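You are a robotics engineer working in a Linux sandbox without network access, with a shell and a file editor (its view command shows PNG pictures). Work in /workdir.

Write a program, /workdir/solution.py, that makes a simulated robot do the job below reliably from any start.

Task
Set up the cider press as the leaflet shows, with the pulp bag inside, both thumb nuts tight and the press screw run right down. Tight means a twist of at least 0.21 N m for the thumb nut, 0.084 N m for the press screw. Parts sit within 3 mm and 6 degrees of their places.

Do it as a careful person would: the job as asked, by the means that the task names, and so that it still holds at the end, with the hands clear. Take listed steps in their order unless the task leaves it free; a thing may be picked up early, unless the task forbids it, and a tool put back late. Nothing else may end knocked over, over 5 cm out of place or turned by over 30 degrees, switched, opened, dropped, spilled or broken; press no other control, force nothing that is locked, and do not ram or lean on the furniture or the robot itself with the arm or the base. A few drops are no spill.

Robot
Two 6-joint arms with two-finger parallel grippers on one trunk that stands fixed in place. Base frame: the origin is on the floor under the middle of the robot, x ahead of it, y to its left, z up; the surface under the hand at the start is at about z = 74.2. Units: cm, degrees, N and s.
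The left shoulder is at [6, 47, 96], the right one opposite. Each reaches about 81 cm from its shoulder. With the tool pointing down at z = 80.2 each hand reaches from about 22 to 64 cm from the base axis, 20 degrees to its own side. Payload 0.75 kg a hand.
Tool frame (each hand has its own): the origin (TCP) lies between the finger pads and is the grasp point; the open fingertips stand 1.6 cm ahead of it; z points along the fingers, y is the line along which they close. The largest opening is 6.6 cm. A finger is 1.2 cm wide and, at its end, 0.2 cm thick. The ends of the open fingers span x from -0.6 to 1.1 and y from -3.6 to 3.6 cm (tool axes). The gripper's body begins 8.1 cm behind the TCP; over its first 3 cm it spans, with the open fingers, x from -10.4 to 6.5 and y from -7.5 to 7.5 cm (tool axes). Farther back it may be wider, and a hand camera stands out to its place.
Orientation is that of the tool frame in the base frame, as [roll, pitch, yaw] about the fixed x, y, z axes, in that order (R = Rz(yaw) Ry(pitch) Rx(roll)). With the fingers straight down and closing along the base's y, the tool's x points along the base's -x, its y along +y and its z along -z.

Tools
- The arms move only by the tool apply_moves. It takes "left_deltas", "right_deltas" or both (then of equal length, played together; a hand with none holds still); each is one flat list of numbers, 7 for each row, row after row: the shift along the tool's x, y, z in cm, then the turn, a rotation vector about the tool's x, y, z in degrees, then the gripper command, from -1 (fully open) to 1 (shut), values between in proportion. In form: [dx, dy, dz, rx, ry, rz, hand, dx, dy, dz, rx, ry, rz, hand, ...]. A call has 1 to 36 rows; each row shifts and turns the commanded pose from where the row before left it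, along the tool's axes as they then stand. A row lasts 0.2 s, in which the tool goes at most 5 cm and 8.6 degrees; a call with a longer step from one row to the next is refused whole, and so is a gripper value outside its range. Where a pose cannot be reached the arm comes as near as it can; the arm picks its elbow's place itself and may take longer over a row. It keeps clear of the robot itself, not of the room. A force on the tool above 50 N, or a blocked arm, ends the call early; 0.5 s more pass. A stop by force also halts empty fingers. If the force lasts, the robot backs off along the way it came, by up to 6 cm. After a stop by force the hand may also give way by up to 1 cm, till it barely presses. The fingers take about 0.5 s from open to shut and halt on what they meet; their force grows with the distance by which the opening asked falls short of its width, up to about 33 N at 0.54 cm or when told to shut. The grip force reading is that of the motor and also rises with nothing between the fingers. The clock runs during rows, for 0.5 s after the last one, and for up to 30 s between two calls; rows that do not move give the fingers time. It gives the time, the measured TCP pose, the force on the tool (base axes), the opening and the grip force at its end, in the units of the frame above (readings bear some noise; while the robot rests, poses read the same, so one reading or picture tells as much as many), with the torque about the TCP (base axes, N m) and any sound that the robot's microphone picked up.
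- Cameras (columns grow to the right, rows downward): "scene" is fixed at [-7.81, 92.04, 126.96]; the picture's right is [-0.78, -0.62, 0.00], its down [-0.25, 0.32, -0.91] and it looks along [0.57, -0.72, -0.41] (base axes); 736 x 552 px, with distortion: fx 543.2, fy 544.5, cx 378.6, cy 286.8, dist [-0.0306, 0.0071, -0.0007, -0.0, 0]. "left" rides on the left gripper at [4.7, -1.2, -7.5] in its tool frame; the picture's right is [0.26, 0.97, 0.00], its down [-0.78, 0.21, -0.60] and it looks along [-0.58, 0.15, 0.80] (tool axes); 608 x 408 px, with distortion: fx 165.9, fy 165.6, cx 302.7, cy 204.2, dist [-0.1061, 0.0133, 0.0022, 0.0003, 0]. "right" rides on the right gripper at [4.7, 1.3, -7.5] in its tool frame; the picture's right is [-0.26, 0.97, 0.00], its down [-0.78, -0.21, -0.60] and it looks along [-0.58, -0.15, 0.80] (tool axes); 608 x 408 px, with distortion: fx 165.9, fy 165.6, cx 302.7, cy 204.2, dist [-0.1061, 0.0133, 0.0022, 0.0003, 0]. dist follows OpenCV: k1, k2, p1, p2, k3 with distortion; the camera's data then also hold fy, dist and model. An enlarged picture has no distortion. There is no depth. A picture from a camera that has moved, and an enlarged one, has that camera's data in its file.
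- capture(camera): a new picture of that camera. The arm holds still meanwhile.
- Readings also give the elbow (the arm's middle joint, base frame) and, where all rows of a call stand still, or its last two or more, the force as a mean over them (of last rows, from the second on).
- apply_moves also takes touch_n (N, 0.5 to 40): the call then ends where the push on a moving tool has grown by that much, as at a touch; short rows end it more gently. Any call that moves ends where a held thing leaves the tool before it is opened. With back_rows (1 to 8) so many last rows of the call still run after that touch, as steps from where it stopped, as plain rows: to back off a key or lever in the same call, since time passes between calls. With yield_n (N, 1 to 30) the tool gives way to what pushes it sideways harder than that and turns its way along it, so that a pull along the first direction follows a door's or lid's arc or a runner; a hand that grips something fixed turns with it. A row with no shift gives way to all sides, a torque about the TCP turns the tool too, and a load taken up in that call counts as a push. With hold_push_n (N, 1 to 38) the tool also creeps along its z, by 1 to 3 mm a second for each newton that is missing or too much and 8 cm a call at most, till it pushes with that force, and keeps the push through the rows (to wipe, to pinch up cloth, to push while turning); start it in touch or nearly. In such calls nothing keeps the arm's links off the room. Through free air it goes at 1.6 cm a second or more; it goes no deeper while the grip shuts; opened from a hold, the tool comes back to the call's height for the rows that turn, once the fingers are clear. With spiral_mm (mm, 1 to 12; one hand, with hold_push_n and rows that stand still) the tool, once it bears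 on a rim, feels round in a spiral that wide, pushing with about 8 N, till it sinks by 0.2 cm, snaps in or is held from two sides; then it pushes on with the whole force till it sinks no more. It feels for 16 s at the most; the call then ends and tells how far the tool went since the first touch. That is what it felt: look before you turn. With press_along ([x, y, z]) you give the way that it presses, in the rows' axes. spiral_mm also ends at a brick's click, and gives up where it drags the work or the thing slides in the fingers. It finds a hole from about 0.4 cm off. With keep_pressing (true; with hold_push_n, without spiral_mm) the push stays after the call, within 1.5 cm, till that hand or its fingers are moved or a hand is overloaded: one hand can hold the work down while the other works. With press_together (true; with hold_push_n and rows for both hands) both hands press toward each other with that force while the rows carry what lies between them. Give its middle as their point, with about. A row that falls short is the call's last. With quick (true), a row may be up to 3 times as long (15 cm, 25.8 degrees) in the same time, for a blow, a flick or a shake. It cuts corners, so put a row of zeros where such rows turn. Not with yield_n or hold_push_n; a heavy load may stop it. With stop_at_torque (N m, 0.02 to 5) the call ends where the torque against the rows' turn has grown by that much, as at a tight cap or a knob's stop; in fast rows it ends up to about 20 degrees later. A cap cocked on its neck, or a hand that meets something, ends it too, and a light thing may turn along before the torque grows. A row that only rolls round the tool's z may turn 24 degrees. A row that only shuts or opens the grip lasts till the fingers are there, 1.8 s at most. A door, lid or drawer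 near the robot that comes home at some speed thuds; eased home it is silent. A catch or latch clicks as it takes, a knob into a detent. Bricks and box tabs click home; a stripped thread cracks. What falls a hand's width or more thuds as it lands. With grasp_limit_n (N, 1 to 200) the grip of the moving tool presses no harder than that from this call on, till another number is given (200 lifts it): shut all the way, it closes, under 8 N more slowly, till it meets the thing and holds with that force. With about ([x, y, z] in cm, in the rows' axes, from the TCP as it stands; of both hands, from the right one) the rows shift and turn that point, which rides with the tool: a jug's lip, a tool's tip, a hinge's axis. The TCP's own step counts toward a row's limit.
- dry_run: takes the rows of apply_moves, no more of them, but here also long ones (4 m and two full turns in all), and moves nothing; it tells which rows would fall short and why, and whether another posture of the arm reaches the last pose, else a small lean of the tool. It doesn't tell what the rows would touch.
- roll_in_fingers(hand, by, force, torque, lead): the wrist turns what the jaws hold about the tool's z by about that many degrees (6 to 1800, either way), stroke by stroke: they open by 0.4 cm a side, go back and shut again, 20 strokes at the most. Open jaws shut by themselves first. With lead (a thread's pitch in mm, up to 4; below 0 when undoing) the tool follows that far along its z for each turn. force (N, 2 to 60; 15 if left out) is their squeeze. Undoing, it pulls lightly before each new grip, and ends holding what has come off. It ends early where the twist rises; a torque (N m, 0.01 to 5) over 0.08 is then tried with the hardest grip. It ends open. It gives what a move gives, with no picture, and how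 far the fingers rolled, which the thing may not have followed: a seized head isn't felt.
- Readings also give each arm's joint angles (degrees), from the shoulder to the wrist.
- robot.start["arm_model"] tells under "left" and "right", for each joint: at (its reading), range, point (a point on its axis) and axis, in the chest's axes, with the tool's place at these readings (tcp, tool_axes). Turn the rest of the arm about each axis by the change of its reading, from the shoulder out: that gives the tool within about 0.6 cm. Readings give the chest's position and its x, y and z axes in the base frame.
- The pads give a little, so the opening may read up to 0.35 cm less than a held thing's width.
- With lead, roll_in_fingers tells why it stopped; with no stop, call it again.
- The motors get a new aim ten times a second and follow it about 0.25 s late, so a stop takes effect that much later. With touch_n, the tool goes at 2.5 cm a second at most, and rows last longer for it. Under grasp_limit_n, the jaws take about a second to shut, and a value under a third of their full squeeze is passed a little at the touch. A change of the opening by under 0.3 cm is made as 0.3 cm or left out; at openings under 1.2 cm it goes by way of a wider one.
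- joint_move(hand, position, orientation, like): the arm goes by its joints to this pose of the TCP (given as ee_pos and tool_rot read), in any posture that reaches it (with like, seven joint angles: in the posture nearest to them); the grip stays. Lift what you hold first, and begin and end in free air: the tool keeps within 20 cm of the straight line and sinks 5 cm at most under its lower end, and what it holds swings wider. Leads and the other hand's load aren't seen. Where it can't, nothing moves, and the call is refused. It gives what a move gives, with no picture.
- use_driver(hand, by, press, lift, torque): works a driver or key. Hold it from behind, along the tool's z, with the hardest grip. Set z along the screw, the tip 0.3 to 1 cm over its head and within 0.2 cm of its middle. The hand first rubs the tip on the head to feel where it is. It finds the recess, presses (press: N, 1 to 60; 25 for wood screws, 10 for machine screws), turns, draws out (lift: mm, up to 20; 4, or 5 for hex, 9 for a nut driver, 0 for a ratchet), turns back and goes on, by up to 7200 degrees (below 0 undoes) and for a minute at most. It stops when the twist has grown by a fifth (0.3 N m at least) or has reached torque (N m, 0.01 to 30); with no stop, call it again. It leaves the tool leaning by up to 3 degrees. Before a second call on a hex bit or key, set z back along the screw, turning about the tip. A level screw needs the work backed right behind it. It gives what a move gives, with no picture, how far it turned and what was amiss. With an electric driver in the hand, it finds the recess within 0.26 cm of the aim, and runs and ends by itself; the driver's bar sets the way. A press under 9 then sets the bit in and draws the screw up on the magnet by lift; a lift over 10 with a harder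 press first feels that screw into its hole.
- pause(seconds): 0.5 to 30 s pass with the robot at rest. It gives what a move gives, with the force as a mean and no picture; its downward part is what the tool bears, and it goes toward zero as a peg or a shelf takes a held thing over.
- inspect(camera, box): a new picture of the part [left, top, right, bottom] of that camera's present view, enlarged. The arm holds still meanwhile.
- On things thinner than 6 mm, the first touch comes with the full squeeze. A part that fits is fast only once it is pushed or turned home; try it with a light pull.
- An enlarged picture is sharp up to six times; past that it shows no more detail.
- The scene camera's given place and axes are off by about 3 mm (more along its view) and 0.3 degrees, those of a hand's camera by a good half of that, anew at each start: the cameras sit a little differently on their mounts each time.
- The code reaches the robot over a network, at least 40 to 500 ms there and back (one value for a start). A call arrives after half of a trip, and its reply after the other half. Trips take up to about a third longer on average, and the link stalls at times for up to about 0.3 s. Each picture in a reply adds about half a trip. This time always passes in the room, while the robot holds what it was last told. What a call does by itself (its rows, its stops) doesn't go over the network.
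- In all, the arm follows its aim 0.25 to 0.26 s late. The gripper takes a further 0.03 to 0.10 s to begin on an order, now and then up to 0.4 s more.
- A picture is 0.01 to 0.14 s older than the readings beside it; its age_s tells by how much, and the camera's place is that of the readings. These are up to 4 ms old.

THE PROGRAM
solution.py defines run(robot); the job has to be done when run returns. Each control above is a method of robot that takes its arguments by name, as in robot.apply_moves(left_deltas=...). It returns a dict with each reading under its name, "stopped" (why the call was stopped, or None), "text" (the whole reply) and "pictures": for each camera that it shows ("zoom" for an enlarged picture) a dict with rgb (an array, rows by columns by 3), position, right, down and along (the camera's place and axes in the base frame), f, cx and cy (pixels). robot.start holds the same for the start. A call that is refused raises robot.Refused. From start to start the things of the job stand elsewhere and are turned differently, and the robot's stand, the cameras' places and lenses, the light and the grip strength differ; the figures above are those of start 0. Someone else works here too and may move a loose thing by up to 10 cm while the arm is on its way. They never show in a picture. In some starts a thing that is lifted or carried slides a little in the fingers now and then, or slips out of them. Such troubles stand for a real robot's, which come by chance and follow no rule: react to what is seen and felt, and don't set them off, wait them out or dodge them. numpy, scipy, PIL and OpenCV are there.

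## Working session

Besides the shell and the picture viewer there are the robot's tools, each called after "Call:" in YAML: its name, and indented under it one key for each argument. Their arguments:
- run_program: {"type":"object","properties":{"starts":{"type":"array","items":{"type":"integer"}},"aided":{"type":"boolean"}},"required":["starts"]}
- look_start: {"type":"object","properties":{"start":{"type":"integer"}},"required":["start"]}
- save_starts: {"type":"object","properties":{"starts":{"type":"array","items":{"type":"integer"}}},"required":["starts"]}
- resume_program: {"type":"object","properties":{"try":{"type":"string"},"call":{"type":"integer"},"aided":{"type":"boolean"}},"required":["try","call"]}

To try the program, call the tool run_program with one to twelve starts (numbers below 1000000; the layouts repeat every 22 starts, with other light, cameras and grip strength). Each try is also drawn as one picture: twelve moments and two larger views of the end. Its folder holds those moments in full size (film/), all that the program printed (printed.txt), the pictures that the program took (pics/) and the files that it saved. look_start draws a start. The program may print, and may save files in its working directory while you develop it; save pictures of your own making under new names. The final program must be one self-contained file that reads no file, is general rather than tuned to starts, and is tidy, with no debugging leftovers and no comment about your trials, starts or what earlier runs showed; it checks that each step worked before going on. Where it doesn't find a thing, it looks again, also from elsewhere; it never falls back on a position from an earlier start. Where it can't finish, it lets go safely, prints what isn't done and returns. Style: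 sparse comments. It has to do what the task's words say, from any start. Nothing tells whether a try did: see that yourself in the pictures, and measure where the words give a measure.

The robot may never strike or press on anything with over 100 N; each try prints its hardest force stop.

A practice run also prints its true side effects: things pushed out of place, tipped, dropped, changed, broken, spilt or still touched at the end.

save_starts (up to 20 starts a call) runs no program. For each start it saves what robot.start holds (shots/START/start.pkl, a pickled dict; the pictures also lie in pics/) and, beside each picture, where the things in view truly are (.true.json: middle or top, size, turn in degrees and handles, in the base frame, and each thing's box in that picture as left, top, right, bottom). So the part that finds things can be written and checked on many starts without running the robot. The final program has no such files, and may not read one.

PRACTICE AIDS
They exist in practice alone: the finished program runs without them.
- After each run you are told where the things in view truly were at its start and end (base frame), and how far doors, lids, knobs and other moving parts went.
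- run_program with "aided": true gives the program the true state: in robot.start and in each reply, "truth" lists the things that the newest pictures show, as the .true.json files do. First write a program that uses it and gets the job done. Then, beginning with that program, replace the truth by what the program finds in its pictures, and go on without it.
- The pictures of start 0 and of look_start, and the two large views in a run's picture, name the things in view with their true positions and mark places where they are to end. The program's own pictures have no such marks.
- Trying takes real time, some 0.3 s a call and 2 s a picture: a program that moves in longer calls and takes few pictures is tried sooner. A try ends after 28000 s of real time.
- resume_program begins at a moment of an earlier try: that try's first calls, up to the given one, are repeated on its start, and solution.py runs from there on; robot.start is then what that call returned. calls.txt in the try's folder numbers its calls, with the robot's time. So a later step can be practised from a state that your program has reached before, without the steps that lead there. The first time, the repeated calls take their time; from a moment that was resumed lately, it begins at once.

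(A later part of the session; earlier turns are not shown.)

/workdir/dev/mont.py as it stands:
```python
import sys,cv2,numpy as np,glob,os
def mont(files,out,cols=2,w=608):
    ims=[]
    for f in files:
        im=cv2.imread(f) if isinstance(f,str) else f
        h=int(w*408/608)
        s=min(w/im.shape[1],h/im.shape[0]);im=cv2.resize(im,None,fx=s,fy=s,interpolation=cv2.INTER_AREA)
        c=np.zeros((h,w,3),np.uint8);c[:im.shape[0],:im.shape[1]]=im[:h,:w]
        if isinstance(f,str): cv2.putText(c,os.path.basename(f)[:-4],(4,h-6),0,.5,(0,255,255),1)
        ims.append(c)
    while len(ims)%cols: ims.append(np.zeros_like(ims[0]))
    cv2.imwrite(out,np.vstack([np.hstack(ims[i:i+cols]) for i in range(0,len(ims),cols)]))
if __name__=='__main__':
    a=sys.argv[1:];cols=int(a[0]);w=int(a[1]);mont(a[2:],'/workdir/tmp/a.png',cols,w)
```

```bash
cd /workdir && P=runs/027_start18/pics; python3 dev/mont.py 5 300 $(for k in 869 872 874 876 878 880 883 885 887 889 892 894 896 898 900 902 904 906 908 910 912 914 916 920 923 925 927 929 931 933; do ls $P/${k}_*.png; done)
```

```text
ls: cannot access 'runs/027_start18/pics/869_*.png': No such file or directory
ls: cannot access 'runs/027_start18/pics/874_*.png': No such file or directory
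ls: cannot access 'runs/027_start18/pics/876_*.png': No such file or directory
ls: cannot access 'runs/027_start18/pics/878_*.png': No such file or directory
ls: cannot access 'runs/027_start18/pics/880_*.png': No such file or directory
ls: cannot access 'runs/027_start18/pics/885_*.png': No such file or directory
ls: cannot access 'runs/027_start18/pics/887_*.png': No such file or directory
ls: cannot access 'runs/027_start18/pics/889_*.png': No such file or directory
ls: cannot access 'runs/027_start18/pics/894_*.png': No such file or directory
ls: cannot access 'runs/027_start18/pics/896_*.png': No such file or directory
ls: cannot access 'runs/027_start18/pics/898_*.png': No such file or directory
ls: cannot access 'runs/027_start18/pics/900_*.png': No such file or directory
ls: cannot access 'runs/027_start18/pics/904_*.png': No such file or directory
ls: cannot access 'runs/027_start18/pics/906_*.png': No such file or directory
ls: cannot access 'runs/027_start18/pics/908_*.png': No such file or directory
ls: cannot access 'runs/027_start18/pics/910_*.png': No such file or directory
ls: cannot access 'runs/027_start18/pics/912_*.png': No such file or directory
ls: cannot access 'runs/027_start18/pics/914_*.png': No such file or directory
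ls: cannot access 'runs/027_start18/pics/916_*.png': No such file or directory
ls: cannot access 'runs/027_start18/pics/920_*.png': No such file or directory
ls: cannot access 'runs/027_start18/pics/923_*.png': No such file or directory
ls: cannot access 'runs/027_start18/pics/925_*.png': No such file or directory
ls: cannot access 'runs/027_start18/pics/927_*.png': No such file or directory
ls: cannot access 'runs/027_start18/pics/933_*.png': No such file or directory
```

View /workdir/tmp/a.png

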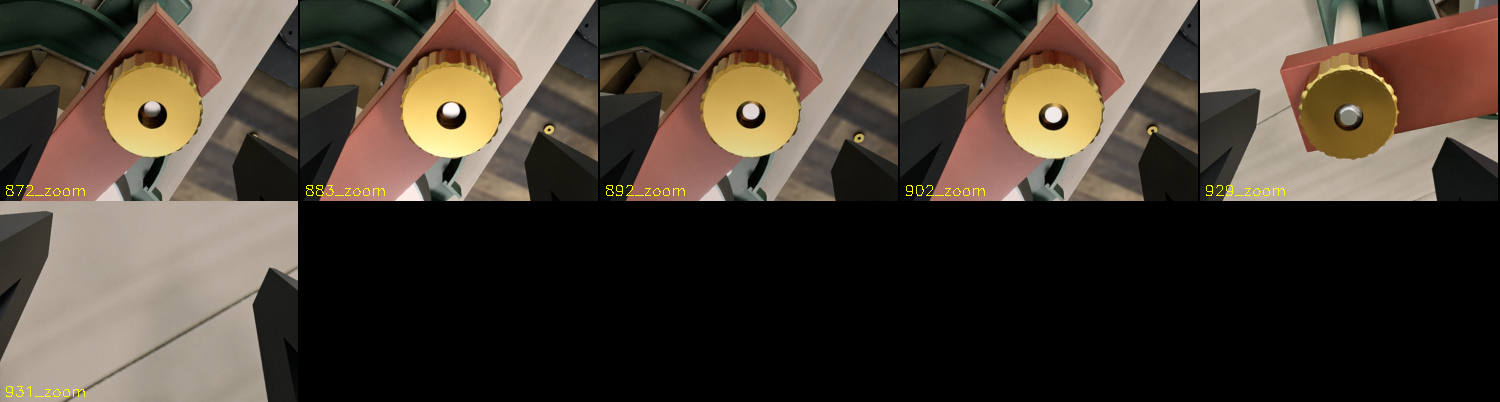

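```bash
cd /workdir && P=runs/027_start18/pics; python3 dev/mont.py 6 250 $(ls $P | grep png | sort -n | awk -F_ '$1>=715 && $1<=865{print "'$P'/"$0}')
```

```text
(no output)
```

View /workdir/tmp/a.png

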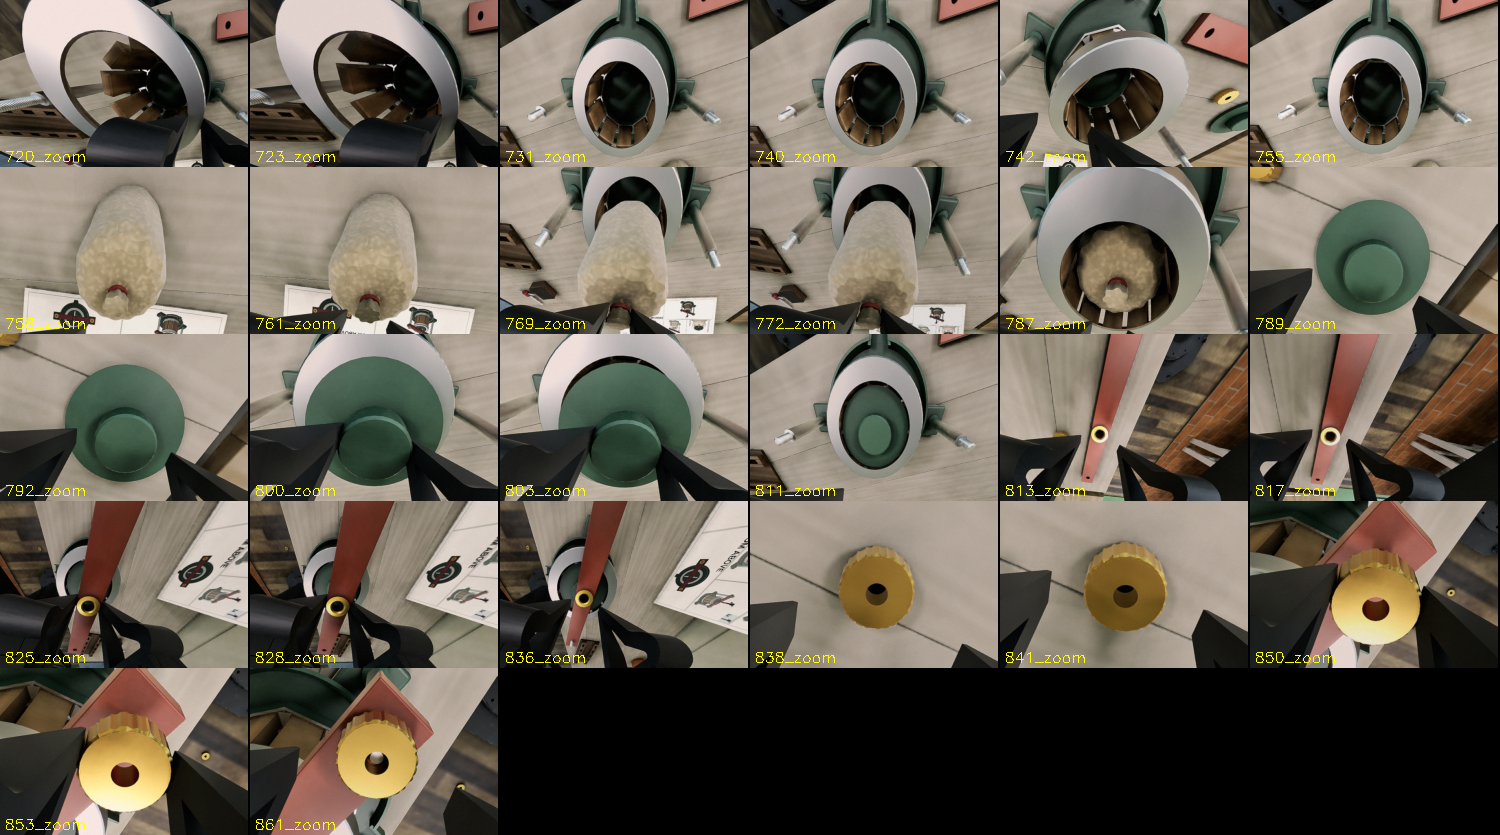

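```bash
cd /workdir && P=runs/027_start18/pics; python3 dev/mont.py 7 215 $(ls $P | grep png | sort -n | awk -F_ '$1>=18 && $1<=215{print "'$P'/"$0}'); ls $P | grep png | sort -n | awk -F_ '$1>=18 && $1<=215' | wc -l
```

```text
58
```

View /workdir/tmp/a.png

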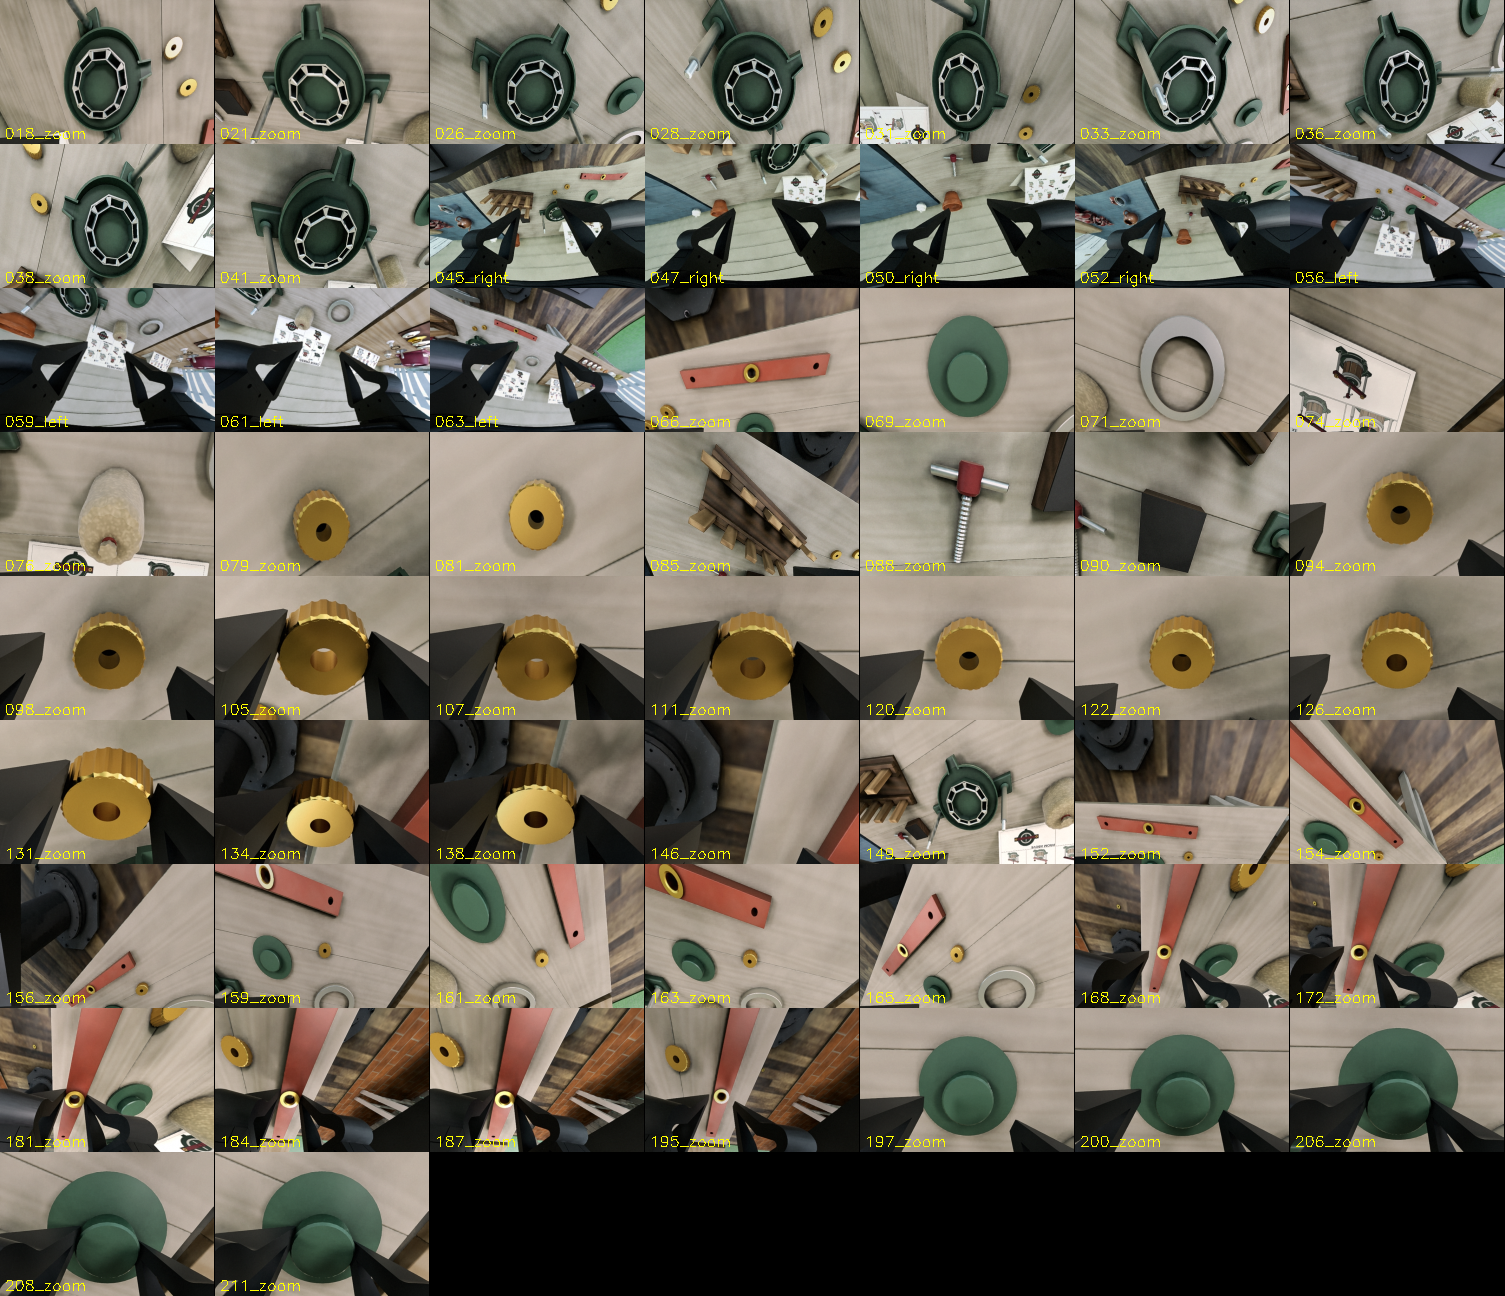

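```bash
cd /workdir && cat src/g_find.py
```

```text
# ---------------------------------------------------------------- finding things

# Mean and spread of log brightness, log red/green and log green/blue, against the table's colour.
COLOURS = {NOTHING: ([-0.1, 0, 0], [0.3, 0.025, 0.05]), DARK: ([-1.4, -0.38, 0.13], [0.6, 0.13, 0.1]),
           RED: ([-0.75, 0.65, 0.05], [0.4, 0.2, 0.2]), WOOD: ([-0.7, 0.19, 0.3], [0.4, 0.08, 0.13]),
           CLOTH: ([-0.3, 0.05, 0.2], [0.25, 0.05, 0.1]), RACK: ([-1.4, 0.21, 0.14], [0.5, 0.08, 0.13]),
           BRASS: ([-0.5, 0.19, 0.85], [0.45, 0.12, 0.35]), STEEL: ([-0.25, -0.06, -0.09], [0.45, 0.05, 0.07]),
           UNKNOWN: ([-1, 0, 0], [1.2, 0.3, 0.3])}
BENCH = np.array([[18.0, -60.0], [82.0, 68.0]])


def cells(P):
    """Where points lie on a chart of the table, 1 cm a cell."""
    return tuple(np.moveaxis(np.clip(np.round(P[..., :2]).astype(int) + [0, 70], 0, [99, 149]), -1, 0))


class Sight:
    """A view with what fills it: the open table, known things or the hands."""

    def __init__(self, arm, view):
        self.view, self.table, self.q, self.placed = view, arm.belief.table, arm.q, arm.belief.placed(arm)
        grid = np.mgrid[2:view.size[1]:5, 2:view.size[0]:5][::-1].transpose(1, 2, 0)
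        uv = grid.reshape(-1, 2)
        self.rays, self.open = view.rays(uv), np.ones(grid.shape[:2], np.float32)
        self.cover(self.placed)
        ground = view.on_level(uv, self.table)[:, :2]
        bare = (self.open.ravel() > 0) & np.all((ground > BENCH[0] + 8) & (ground < BENCH[1] - 8), 1)
        self.soft = cv2.blur(view.rgb, (3, 3))
        rgb = self.soft[uv[:, 1], uv[:, 0]][bare if bare.sum() > 50 else slice(None)] + 4.0
        rgb = rgb[rgb.sum(1) >= 0.7 * np.percentile(rgb.sum(1), 80)]
        burnt, self.white = rgb.max(1) > 254, np.median(rgb, 0)
        if 20 < (~burnt).sum() < burnt.sum():
            self.white = unit(np.median(rgb[~burnt], 0)) * norm(self.white) * (0.85 + 0.3 * burnt.mean())

    def cover(self, placed):
        self.open *= first_hit(placed, self.view.T[:3, 3], self.rays)[2].reshape(self.open.shape) < 0

    def open_at(self, P, uv):
        ahead = (P - self.view.T[:3, 3]) @ self.view.T[:3, 2] > 8
        return ahead & (self.view.sample(self.open, (uv - 2) / 5) > 0.99)

    def table_votes(self, P):
        """1 where these points look like the bare table, -1 where they don't, 0 where they aren't seen."""
        uv = self.view.project(P)
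        light = self.view.sample(self.soft, uv).sum(-1) > 0.55 * self.white.sum()
        return self.open_at(P, uv) * np.where(light, 1, -1)

    def evidence(self, uv):
        """For each material, how likely it is that these pixels show it."""
        r, g, b = np.moveaxis(np.log((self.view.sample(self.soft, uv) + 4.0) / self.white), -1, 0)
        colour = np.stack([(r + g + b) / 3, r - g, g - b], -1).astype(np.float32)
        odds = {material: (1 + (((colour - np.float32(mean)) / np.float32(spread)) ** 2).sum(-1) / 6) ** -4.5 / np.prod(spread)
                for material, (mean, spread) in COLOURS.items()}
        total = sum(odds.values())
        return {material: np.float32(o / total) for material, o in odds.items()}

    def odds(self, materials):
        """Half-size maps of how far the known things are and, from -1 to 1, of each material against theirs."""
        uv = np.mgrid[0:self.view.size[1]:2, 0:self.view.size[0]:2][::-1].transpose(1, 2, 0)
        far, known, _ = (a.reshape(uv.shape[:2]) for a in first_hit(self.placed, self.view.T[:3, 3], self.view.rays(uv)))
        evidence = self.evidence(uv)
        rival = evidence[UNKNOWN] + sum(e * (known == m) for m, e in evidence.items())
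        return np.float32(np.dstack([np.minimum(far, 200)] + [(evidence[m] - rival) / (evidence[m] + rival) for m in materials]))

    def likeness(self, arm, parts):
        """How well the colours agree with the parts standing where they are believed to."""
        uv = self.view.project(np.concatenate([part.body() for part in parts]))
        uv = uv[self.view.inside(uv)]
        if len(uv) < 10:
            return 0.0
        _, material, owner = first_hit(arm.belief.placed(arm), self.view.T[:3, 3], self.view.rays(uv))
        evidence, own = self.evidence(uv), np.isin(owner, [arm.belief.known.index(part) for part in parts])
        hits = [evidence[m][own & (material == m)] for m in set(material[own]) & set(COLOURS) - {UNKNOWN}]
        return float(np.concatenate(hits).mean()) if hits else 0.0

    def candidates(self, part, zone, count=3):
        """The best poses for the part, by its outline and colours in the picture redrawn from above."""
        scale = part.belief.scale
        z, density = self.table + part.level * scale, 3.0
        rest = part.rests()[0]
        size = np.linalg.norm(part.body(rest)[:, :2], axis=1).max() + 1.5
        xs, ys = (np.arange(zone[0][k] - size, zone[1][k] + size, 1 / density) for k in (0, 1))
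        P = np.stack([*np.meshgrid(xs, ys), np.full((len(ys), len(xs)), z)], -1)
        uv = self.view.project(P)
        clear = np.float32(self.open_at(P, uv))
        chart = View(dict(rgb=self.view.sample(self.view.rgb, uv), f=400 * density, cx=len(xs) // 2, cy=len(ys) // 2,
                          right=[1, 0, 0], down=[0, 1, 0], along=UP, position=[0, 0, -400]))
        evidence = {m: e * clear for m, e in self.evidence(uv).items()}
        clear = cv2.erode(clear, np.ones((3, 3)))
        edges, faces = self.template(part, rest, size)
        reach = int(size * density) + 1
        best, best_yaw = np.zeros((2, len(ys) - 2 * reach, len(xs) - 2 * reach), np.float32)
        for yaw in np.arange(0, (part.period or 1) if rest[2, 2] > 0.9 else 360, min(90 / size, 10)):
            R = rz(yaw)[:2, :2]
            marks = [(p, chart.edge_map(round((way + yaw) / 22.5), sign, 1, clear), 1 / len(edges)) for p, way, sign in edges]
            score = np.zeros_like(best)
            for p, image, weight in marks + [(p, evidence[material], weight) for p, material, weight in faces]:
                u, v = np.round(R @ p * density).astype(int) + reach
                score += np.float32(weight) * image[v:v + best.shape[0], u:u + best.shape[1]]
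            best_yaw[score > best], best = yaw, np.maximum(score, best)
        found = []
        for _ in range(count):
            _, score, _, (u, v) = cv2.minMaxLoc(best)
            found.append((score, frame(rz(best_yaw[v, u]), [xs[u + reach], ys[v + reach], 0]) @ rest))
            cv2.circle(best, (u, v), int(0.6 * size * density), 0, -1)
        return found

    @staticmethod
    def template(part, rest, size):
        """Edges (place, direction, sign) and faces (place, material, weight) of the part seen from above."""
        scale = part.belief.scale
        placed, eye = [(part.solids, rest, scale)], np.array([0, 0, 400.0])
        above = View(dict(rgb=np.zeros((300, 300, 3), np.uint8), f=3200, cx=150, cy=150,
                          right=[1, 0, 0], down=[0, -1, 0], along=-UP, position=eye))
        trace = Trace(above, placed, 0, 3)
        P = at(rest, trace.p * scale)
        level = np.flatnonzero(np.abs(P[:, 2] - part.level * scale) < 1.5)
        edges = [(P[i, :2], -heading(trace.normal[i]), int(trace.sign[i])) for i in level[::len(level) // 60 + 1]]
        P = np.random.default_rng(0).uniform(-size, size, (3000, 3)) * [1, 1, 0]
        P = P[np.linalg.norm(P, axis=1) < size]
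        far, material, owner = first_hit(placed, eye, (P - eye) / 400)
        on = np.flatnonzero(np.isin(material, list(COLOURS)) & (np.abs(400 - far - part.level * scale) < 3.5))[:60]
        away = np.linalg.norm(P[:, None] - P[owner >= 0][:400], axis=2).min(1)
        around = np.flatnonzero((owner < 0) & (away > 0.8) & (away < 2.2))[:30]
        main = np.bincount(material[on]).argmax()
        return edges, ([(P[i, :2], material[i], 1 / len(on)) for i in on]
                       + [(P[i, :2], main, -0.7 / len(around)) for i in around])


class Silhouettes:
    """Rates poses of a part by how much of its colours it covers, in several sights of a zone of the table."""

    def __init__(self, part, sights, top, zone, height, step):
        materials = list(dict.fromkeys(solid.material for solid in part.solids))
        points, self.normals, kinds = skin(part.solids, 130)
        self.part, self.middle, self.random = part, part.body(np.eye(4)).mean(0), np.random.default_rng(0)
        self.points, kinds = points * part.belief.scale - self.middle, np.equal.outer(kinds, materials)
        self.weights = 4 * kinds / (kinds.sum(0) + 1) ** 0.5 / (kinds.sum(0) ** 0.5).sum()
        self.maps = [(sight, sight.odds(materials)) for sight in sights]
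        P = np.stack(np.meshgrid(*(np.arange(*ends, step) for ends in (*zone.T, (0.3, height))), indexing="ij"), -1)
        haze = sum(self.odds(sight, maps, P)[..., 0] for sight, maps in self.maps)
        haze[cv2.dilate(top, np.ones((5, 5)))[cells(P)] == 0] = -np.inf
        self.seeds = P.reshape(-1, 3)[np.argsort(haze, None)[-1500:]]

    @staticmethod
    def odds(sight, maps, P):
        P = P + sight.table * UP
        seen = View.sample(maps, sight.view.project(P) / 2)
        return np.where(seen[..., :1] > np.linalg.norm(P - sight.view.T[:3, 3], axis=-1, keepdims=True), seen[..., 1:], -0.1)

    def scores(self, R, p):
        P, N, covered = self.points @ R.transpose(0, 2, 1) + p[:, None], self.normals @ R.transpose(0, 2, 1), 0
        for sight, maps in self.maps:
            back = sight.view.T[:3, 3] - sight.table * UP - P
            facing = np.maximum((N * back).sum(-1), 0) / np.linalg.norm(back, axis=-1)
            covered += (facing * (self.odds(sight, maps, P) * self.weights).sum(-1)).sum(1) / len(self.maps)
        low = P[..., 2].min(1)
        return covered + 0.5 * np.minimum(low + 0.3, 0) - 0.005 * low

    def score(self, T):
        return self.scores(T[None, :3, :3], at(T, [self.middle]))[0]

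    def likely_poses(self, rest, leaning):
        """The two unlike poses that rate best: resting thus on the table, or leaning from that on anything."""
        part, random, free = self.part, self.random, np.array([1, 1, leaning, leaning, leaning, 1])
        R = (Rotation.from_rotvec(random.normal(0, 0.5 * leaning, (4000, 3)))
             * Rotation.from_rotvec(random.uniform(0, 2 * np.pi, (4000, 1)) * UP)).as_matrix() @ rest[:3, :3]
        p = random.choice(self.seeds, 4000) - np.einsum("nij,nj->ni", R, random.choice(self.points[self.weights[:, 0] > 0], 4000))
        if not leaning:
            p[:, 2] = at(rest, self.middle)[2]
        best = self.scores(R, p)
        for size, kept in zip(*np.geomspace((1.2, 300), (0.12, 30), 50 + 80 * leaning).T):
            order = np.argsort(-best)[:int(kept)]
            R, p, best = R[order], p[order], best[order]
            d = random.normal(0, size, (len(p), 6)) * free * (random.random((len(p), 6)) < 0.6)
            turned, shifted = Rotation.from_rotvec(0.3 * d[:, 3:]).as_matrix() @ R, p + d[:, :3]
            new = self.scores(turned, shifted)
            R[new > best], p[new > best], best = turned[new > best], shifted[new > best], np.maximum(new, best)
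        found = []
        for k in np.argsort(-best):
            T = frame(R[k], p[k] - R[k] @ self.middle)
            if len(found) < 2 and all(max(part.distance([P], E) for P in part.body(T)[::3]) > 0.4 for _, E in found):
                found.append((best[k], T))
        return found

    def guesses(self):
        """Poses over the table for a part that may have fallen; the likeliest first."""
        found = sorted((c for how in product(self.part.rests(), (0, 1)) for c in self.likely_poses(*how)), key=lambda c: -c[0])
        log("guesses", [round(float(s), 2) for s, _ in found])
        return [T for score, T in found if score > max(0.6 * found[0][0], 0)]
```

```bash
cd /workdir && cat src/h_bench.py
```

```text
# ---------------------------------------------------------------- moving, looking and handling

ON_TABLE = np.array([0.7, 0.7, 0.2, 0.4, 0.4, 4.0])
IN_HAND = np.array([0.15, 0.06, 0.15, 1.0, 1.5, 1.0])
ANYHOW = np.array([0.5, 0.5, 0.4, 7.0, 7.0, 7.0])
NUDGED = np.array([0.5, 0.5, 0.03, 0.05, 0.05, 2.0])
JOGGED = np.array([0.08, 0.08, 0.05, 0.03, 0.03, 0.4])
SEATED = np.array([0.08, 0.08, 0.08, 0.4, 0.4, 1.0])
ASKEW = np.array([0.25, 0.25, 0.3, 2.5, 2.5, 0.0])


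def downward(p, tilt=0.0, way=0.0):
    return frame(rz(way) @ turn([0, 180 - tilt, 0]), p)


def about(limit, step):
    return sorted(range(-limit, limit + 1, step), key=abs)


def distances(P):
    chart = np.ones((100, 150), np.uint8)
    chart[cells(P)] = 0
    return cv2.distanceTransform(chart, cv2.DIST_L2, 5)


def right_of(y):
    return np.mgrid[0:100, -70:y, 0:1].reshape(3, -1).T


class Bench:
    def __init__(self, robot):
        self.belief = belief = Belief(74.2)
        self.left, self.right = Arm(robot, belief, "left"), Arm(robot, belief, "right")
        self.base = Part(belief, "base", base_solids(), 4.4, 180)
        self.rack = Part(belief, "rack", rack_solids(), 2.0, 180)
        self.staves = [Part(belief, "stave", stave_solids(), STAVE_LENGTH, 180, two_ended=True) for _ in SLOTS]
        self.hoop = Part(belief, "hoop", hoop_solids(), HOOP_HEIGHT)
        self.bag = Part(belief, "bag", bag_solids(), 9.6, heavy=True)
        self.plate = Part(belief, "plate", plate_solids(), 0.8)
        self.beam = Part(belief, "beam", beam_solids(), BEAM_HEIGHT, 180)
        self.nuts = [Part(belief, "nut", nut_solids(), NUT_HEIGHT, two_ended=True) for _ in range(2)]
        self.screw = Part(belief, "screw", screw_solids(), 1.3, 180)
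        self.holder = Part(belief, "holder", holder_solids(), 3.73, 90)
        self.top, self.back, self.surveys, self.bound = None, np.inf, 0, {}

    table = property(lambda self: self.belief.table)
    scale = property(lambda self: self.belief.scale)

    def other(self, arm):
        return self.left if arm is self.right else self.right

    def place(self, seat):
        return self.base.pose() @ self.base.sized(seat)

    def aboard(self, carrier):
        return [part for part in self.belief.known if part.parent is carrier]

    def clearance(self, arm, T, ignore=(), opening=None, sweep=(0,)):
        P = at(T, arm.shape(opening))
        P = np.concatenate([P + d for d in sweep])
        things = [part for part in self.belief.known if part.parent is not arm] + [self.other(arm)]
        x, y, z = P.T
        leaflet = np.maximum(self.back + 0.55 * (z - self.table) - x, 14 - y) + 1
        deck, shoulders = np.maximum(x - 18.2, z - 83.4), np.hypot(x - 6, np.abs(y) - 47) - 8
        return min(np.min([z - self.table + 0.55, x - 3, leaflet, deck, shoulders]),
                   *(thing.distance(P) for thing in things if thing not in ignore))

    def merit(self, arm, T, ignore=(), opening=None):
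        """0 for a pose with room to come and go, falling below -10 for one that is out of reach or touches something."""
        q = arm.joints_for(T)
        spare = arm.room(q)
        if spare < 0:
            return spare - 100
        clear = self.clearance(arm, T, ignore, opening, (0, 3 * UP, 8 * UP, -5 * T[:3, 2]))
        return 20 * min(clear - 0.5, 0) + min(clear - 2, 0) + min(spare - 20, 0) / 10 - abs(q[5]) / 150

    def way_up(self, arm, T):
        """The step, a centimetre high, by which the hand best rises from T."""
        def clear(way):
            return min(self.clearance(arm, T, sweep=[k * way for k in (3, 6, 9, 13)]), 2.5) - norm(flat(way))

        return UP if clear(UP) > 2 else max([UP, *(UP + circle(0.4, 8))], key=clear)

    def routes(self, arm, ends, like):
        """Ways up, across and down: first the direct ones, from the lowest on, then those that swerve."""
        (start, _, _), (T, _, _) = ends
        low, high = sorted((start[2, 3], T[2, 3]))
        for aside in (None, *circle(8, 6)):
            for level in (*np.arange(low, high - 3, 7), *(high + np.array([0, 4, 8, 12, 17, 23]))):
                A, B = (arm.within(moved(E, (level - E[2, 3]) * up)) if level > E[2, 3] else E for E, _, up in ends)
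                path = [arm.q] + (arm.line(A) if norm(A[:3, 3] - start[:3, 3]) > 0.5 else [])
                q = arm.joints_for(B, like)
                if aside is not None:
                    middle = (path[-1] + q) / 2
                    path += arm.arc(arm.joints_for(arm.within(moved(arm.pose(middle), aside)), middle), path[-1])
                path += arm.arc(q, path[-1])
                path += arm.line(T, start=q) if norm(B[:3, 3] - T[:3, 3]) > 0.5 else []
                if all(np.abs(a - b).max() < 30 or a[4] * b[4] < 0 for a, b in zip(path, path[1:])):
                    yield 0.01 * max(level - high, 0) + 0.3 * (aside is not None), path

    def travel(self, arm, T, like=None):
        """Goes to T by the lowest way that keeps clear of everything."""
        ends = [(E, self.clearance(arm, E), self.way_up(arm, E)) for E in (arm.pose(), T)]
        best = (-0.85, None)
        for cost, path in self.routes(arm, ends, arm.joints_for(T, like)) if ends[1][1] > 0 else ():
            rooms = [arm.room(q, wrist=-90) for q in path]
            worst = min(0, min(rooms) - min(0.4, rooms[0], rooms[-1]))
            for pose in map(arm.pose, path[1:]):
                if worst - cost <= best[0]:
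                    break
                wanted = min(3.0, *(0.8 * clear - 0.2 + norm((pose - E)[:3, 3] * [0.35, 0.35, 0.1]) for E, clear, _ in ends))
                worst = min(worst, (self.clearance(arm, pose) - wanted) / max(wanted, 0.5))
            best = max(best, (worst - cost, path), key=lambda choice: choice[0])
            if worst >= 0 and best[1] is path or cost >= 0.3 > -best[0]:
                break
        if best[1] is None:
            raise Trouble(f"no clear way for the {arm.side} arm")
        if best[0] < -0.3: log("tight way", best[0])
        if arm.follow(best[1][1:]):
            raise Trouble(f"the {arm.side} arm was stopped")

    def park(self, arm, aside=35):
        T = downward([26, aside * np.sign(arm.shoulder[1]), self.table + 34], 0, -90 * (aside < 35))
        if arm.off(T) > 3:
            self.travel(arm, T)

    def calibrate(self):
        """Finds the base and learns each arm's errors from a round of looks at it."""
        belief, base = self.belief, self.base
        self.park(self.right)
        for arm, side in ((self.left, 1), (self.right, -1)):
            self.travel(arm, downward([36, 3 + 6 * side, 106], 28, -12 * side))
            if not base.known:
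                self.find_base(arm)
            spread, views = belief.P.copy(), []
            for distance, tilt, swerve, roll in ((42, 30, 0, 0), (36, 28, 0, 25), (34, 30, 30, 65), (34, 30, -30, 10),
                                                 (32, 20, -20, -50), (32, 15, 0, -95), (34, 42, 15, -20)):
                self.travel(arm, arm.lookout(base.point(z=5), distance, tilt, swerve * side, roll * side))
                views.append((arm.picture(at(base.pose(), circle(11, 8, 4)), 12), arm.q))
                belief.best_fit(arm, views[-1][0], [base], arm.offsets, about(8 * (len(views) < 3), 4))
            belief.P, shares = spread, []
            for view, arm.q in views:
                belief.fade(arm.flex, 0.4, arm.FLEX)
                shares.append(belief.observe(arm, view, [base])[base])
            if np.median(shares) < 0.6:
                raise Trouble("the base does not show clearly")
            self.park(arm)

    def find_base(self, arm):
        for _ in range(3):
            sight = Sight(arm, arm.picture())
            score, T = sight.candidates(self.base, BENCH, 1)[0]
            if score > 0.7:
                self.base.put(None, T, [3, 3, 0.01, 0.05, 0.05, 6])
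                if self.belief.best_fit(arm, sight.view, [self.base], self.base.slot, range(0, 180, 12))[self.base] > 0.6:
                    return
            self.base.known = False
            self.travel(arm, moved(arm.pose(), [0, 14 if arm.pose()[1, 3] < 12 else -26, 0]))
        raise Trouble("the base is not to be seen")

    def survey(self):
        """Wide pictures of the whole table, each time from other places."""
        sights, jog = [], 4 * bool(self.surveys) * bearing(130 * self.surveys)
        self.surveys += 1
        for arm, side in ((self.right, -1), (self.left, 1)):
            self.park(self.other(arm))
            for x, y, tilt in ((32, 10, 8), (50, 16, 38), (52, 36, 38), (31, 40, 6)):
                self.travel(arm, arm.within(downward(jog + [x, y * side, self.table + 31], tilt)))
                sights.append(Sight(arm, arm.picture()))
        return sights

    def scout(self, point):
        """The arm that is to look at this point, with the other one out of its way."""
        arm = self.left if point[1] > -6 else self.right
        if self.other(arm).pose()[1, 3] * np.sign(arm.shoulder[1]) > -28:
            self.park(self.other(arm))
        return arm

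    def viewpoint(self, arm, part):
        middle = part.body().mean(0)
        size = np.linalg.norm(part.body() - middle, axis=1).max()
        poses = [arm.lookout(middle, 17 + 1.2 * size + back, tilt, swerve)
                 for back in (0, 6, 12) for tilt, swerve in ((12, 0), (22, 50), (22, -50))]
        seen = [np.mean(first_hit(self.belief.placed(arm)[:-2], at(T, arm.lens[:3, 3]), part.body() - at(T, arm.lens[:3, 3]))[2]
                        == self.belief.known.index(part)) for T in poses]
        merits = [self.merit(arm, T) + 4 * share - 0.1 * k for k, (T, share) in enumerate(zip(poses, seen))]
        return poses[int(np.argmax(merits))]

    def confirm(self, arm, part, T):
        """Looks closely at where the part seems to lie, and keeps it there if it does."""
        belief = self.belief
        self.lay(part, T)
        viewpoint, part.known = self.viewpoint(arm, part), False
        if self.merit(arm, viewpoint) < -8:
            return False
        self.travel(arm, viewpoint)
        x, P, part.known = belief.x.copy(), belief.P.copy(), True
        view = arm.picture(part.body(), 16)
        turns = about(90, 6) if part is self.base else about(8 * (part.period > 0), 4)
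        share = belief.best_fit(arm, view, [part], part.slot, turns)[part]
        view.T = arm.camera()
        groups = [[part], self.aboard(part) * (part is self.rack)]
        likeness = min(Sight(arm, view).likeness(arm, parts) for parts in groups if parts)
        log("confirm", part.name, part.point(), share, likeness)
        if share < 0.45 or share + 2 * min(likeness, 0.25) < 1:
            belief.x, belief.P, part.known = x, P, False
        return part.known

    def lay(self, part, T):
        """Takes the part to lie at T on the table."""
        if part is self.screw or not part.resting(T):
            part.put(None, T, ANYHOW)
        else:
            part.put(None, T, ON_TABLE * [1, 1, 1, 1, 1, part.period > 0 or abs(T[2, 2]) < 0.9])

    def pick_out(self, part, sights, zone=BENCH):
        """Tries the likeliest places for the part in the sights."""
        found = sorted((c for sight in sights for c in sight.candidates(part, zone)), key=lambda c: -c[0])
        tried = []
        for score, T in found:
            on_table = self.top[cells(T[:3, 3] + circle(np.ptp(part.points[:, 0]) / 2 + 4, 24))].mean() > 0.4
            if score > 0.6 and on_table and len(tried) < 7 and all(norm(T[:3, 3] - p) > 2.5 for p in tried):
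                tried.append(T[:3, 3])
                log("candidate", part.name, score)
                if self.confirm(self.scout(T[:3, 3]), part, T):
                    for sight in sights:
                        sight.cover([(part.solids, part.pose(), self.scale)])
                    return True
        return False

    def trial(self, arm, part, T, sights):
        """Fits the part to all the sights from T on; gives the shares of its edges and colours that agree."""
        belief, q, results = self.belief, arm.q, []
        self.lay(part, T)
        for sight in sights + sights[:1]:
            arm.q = sight.q
            belief.fade(arm.flex, 0.5, arm.FLEX)
            share = belief.observe(arm, sight.view, [part], 0.35)[part]
            results.append((share, sight.likeness(arm, [part, *self.aboard(part)])))
        arm.q = q
        log("trial", part.name, part.body().mean(0), part.pose()[2, :3], np.round(results, 2).T.tolist())
        return np.mean(sorted(results[1:])[-3:], 0)

    def identify(self, arm, part, sights, middle, hints=()):
        """Puts the part at the pose near this point that agrees best with the sights, if any does."""
        belief, zone = self.belief, middle[:2] + [[-20, -20], [20, 20]]
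        haze = part not in (self.base, self.rack) and Silhouettes(part, sights, self.top, zone, middle[2] - self.table + 17, 0.5)
        poses = [moved(T, -self.table * UP) for T in hints] + (haze.guesses() if haze else [])
        if part not in self.staves:
            poses += [sight.candidates(part, zone, 1)[0][1] for sight in sights]
        x, P = belief.x, belief.P
        best = (-np.inf, x, P, part.parent, part.start, False)
        for k, T in enumerate(poses):
            belief.x, belief.P = x.copy(), P.copy()
            share, likeness = self.trial(arm, part, T, sights)
            fill, hinted = haze and haze.score(part.local()), k < len(hints)
            upright = part.pose()[2, 2]
            score = 2 * share + 0.5 * likeness + 0.5 * max(fill, 0) + 0.15 * hinted + 0.25 * (upright > 0.9)
            log("score", score, fill)
            plain = share > 0.8 or share > 0.45 and likeness > 0.25 and (hinted or fill >= 0)
            if plain and score > best[0] and not (part.heavy and upright < -0.3):
                best = (score, belief.x, belief.P, None, part.start, True)
        _, belief.x, belief.P, part.parent, part.start, part.known = best
        log("search", part.name, best[0], part.body().mean(0), part.pose()[2, :3])

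    def search(self, part, middle, hints=(), final=False):
        """Looks from several sides for the part near this point; tells whether it is found."""
        arm, sights = self.scout(middle), []
        if not arm.load():
            arm.grip = -1.0
        for tilt, swerve in ((8, 0), (32, 75), (38, 0), (32, -75)):
            poses = [arm.lookout(middle, distance, tilt, swerve, -0.6 * swerve) for distance in (32, 38, 44)]
            T = next((T for T in poses if self.clearance(arm, T) > 3 and arm.spare(T) > 3), None)
            if T is not None:
                self.travel(arm, T)
                sights.append(Sight(arm, arm.picture(middle + circle(16, 8))))
        if sights:
            self.identify(arm, part, sights, middle, hints)
        if part.known and not final and norm(flat(part.body().mean(0) - middle)) > 9:
            part.known = False
            return self.search(part, part.body().mean(0), [part.pose()], True)
        return part.known

    def find_again(self, part, hints=()):
        """Looks for a part that is not where it was: around that place and on top of the press, then all over the table."""
        low, top = (self.table + 2) * UP, self.base.point(z=POST_TOP)
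        hints = [part.pose(), *hints, *map(self.place, self.bound.get(part, ()))]
        places = [flat(part.body().mean(0)) + low]
        if norm(flat(places[0] - top)) < 20 and part is not self.base:
            places.insert(int(part.parent is not self.base or part.point()[2] < self.table + 10), top)
        if any(self.search(part, place, hints) for place in places):
            return
        sights, tried = self.survey(), []
        if part not in self.staves and self.pick_out(part, sights):
            return
        for T in Silhouettes(part, sights, self.top, BENCH, 9, 0.7).guesses() if part not in (self.base, self.rack) else ():
            middle = flat(part.body(T).mean(0)) + low
            if len(tried) < 3 and all(norm(middle - p) > 8 for p in tried):
                tried.append(middle)
                if self.search(part, middle):
                    return
        raise Trouble(f"the {part.name} is not to be found")

    def find_kit(self):
        sights = self.survey()
        P = np.mgrid[0:100, -70:80, 0:1][..., 0].transpose(1, 2, 0) + self.table * UP
        self.top = np.uint8(cv2.blur(np.float32(sum(sight.table_votes(P) for sight in sights)), (3, 3)) > 0)
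        for stave, slot in zip(self.staves, SLOTS):
            stave.put(self.rack, stave.sized(slot), [0.08, 0.08, 0.05, 1.0, 1.0, 1.5])
        for part in (self.beam, self.plate, self.hoop, self.bag, *self.nuts, self.rack, self.screw):
            if not part.known and not self.pick_out(part, sights):
                raise Trouble(f"the {part.name} is not to be found")
        self.pick_out(self.holder, sights, self.screw.point()[:2] + [[-18, -18], [18, 18]])
        self.chart_table(self.top)
        self.park(self.right)

    def chart_table(self, light):
        """Charts the free table: light, of a piece with where the kit lies, and short of the leaflet behind it."""
        known = np.concatenate([part.body()[:, 1::-1] for part in self.belief.known]) + [70, 0]
        outline = cv2.convexHull(np.int32(known.round()))
        self.back = max(part.body()[:, 0].max() for part in (self.hoop, self.bag, self.plate)) + 2
        light[int(self.back):, 84:] = 0
        light = cv2.morphologyEx(cv2.fillConvexPoly(light, outline, 1), cv2.MORPH_OPEN, np.ones((7, 7)))
        pieces = cv2.connectedComponents(light)[1]
        self.top = cv2.fillConvexPoly(np.uint8(pieces == pieces[cells(self.base.point())]), outline, 1)

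    def inland(self):
        """A chart of how far it is to the edge of the free table."""
        return cv2.distanceTransform(self.top, cv2.DIST_L2, 5)
```

```bash
cd /workdir && P=runs/027_start13/pics; ls $P | grep png | sort -n | awk -F_ '$1>=1040' | wc -l; python3 dev/mont.py 7 215 $(ls $P | grep png | sort -n | awk -F_ '$1>=1040{print "'$P'/"$0}' | head -56)
```

```text
161
```

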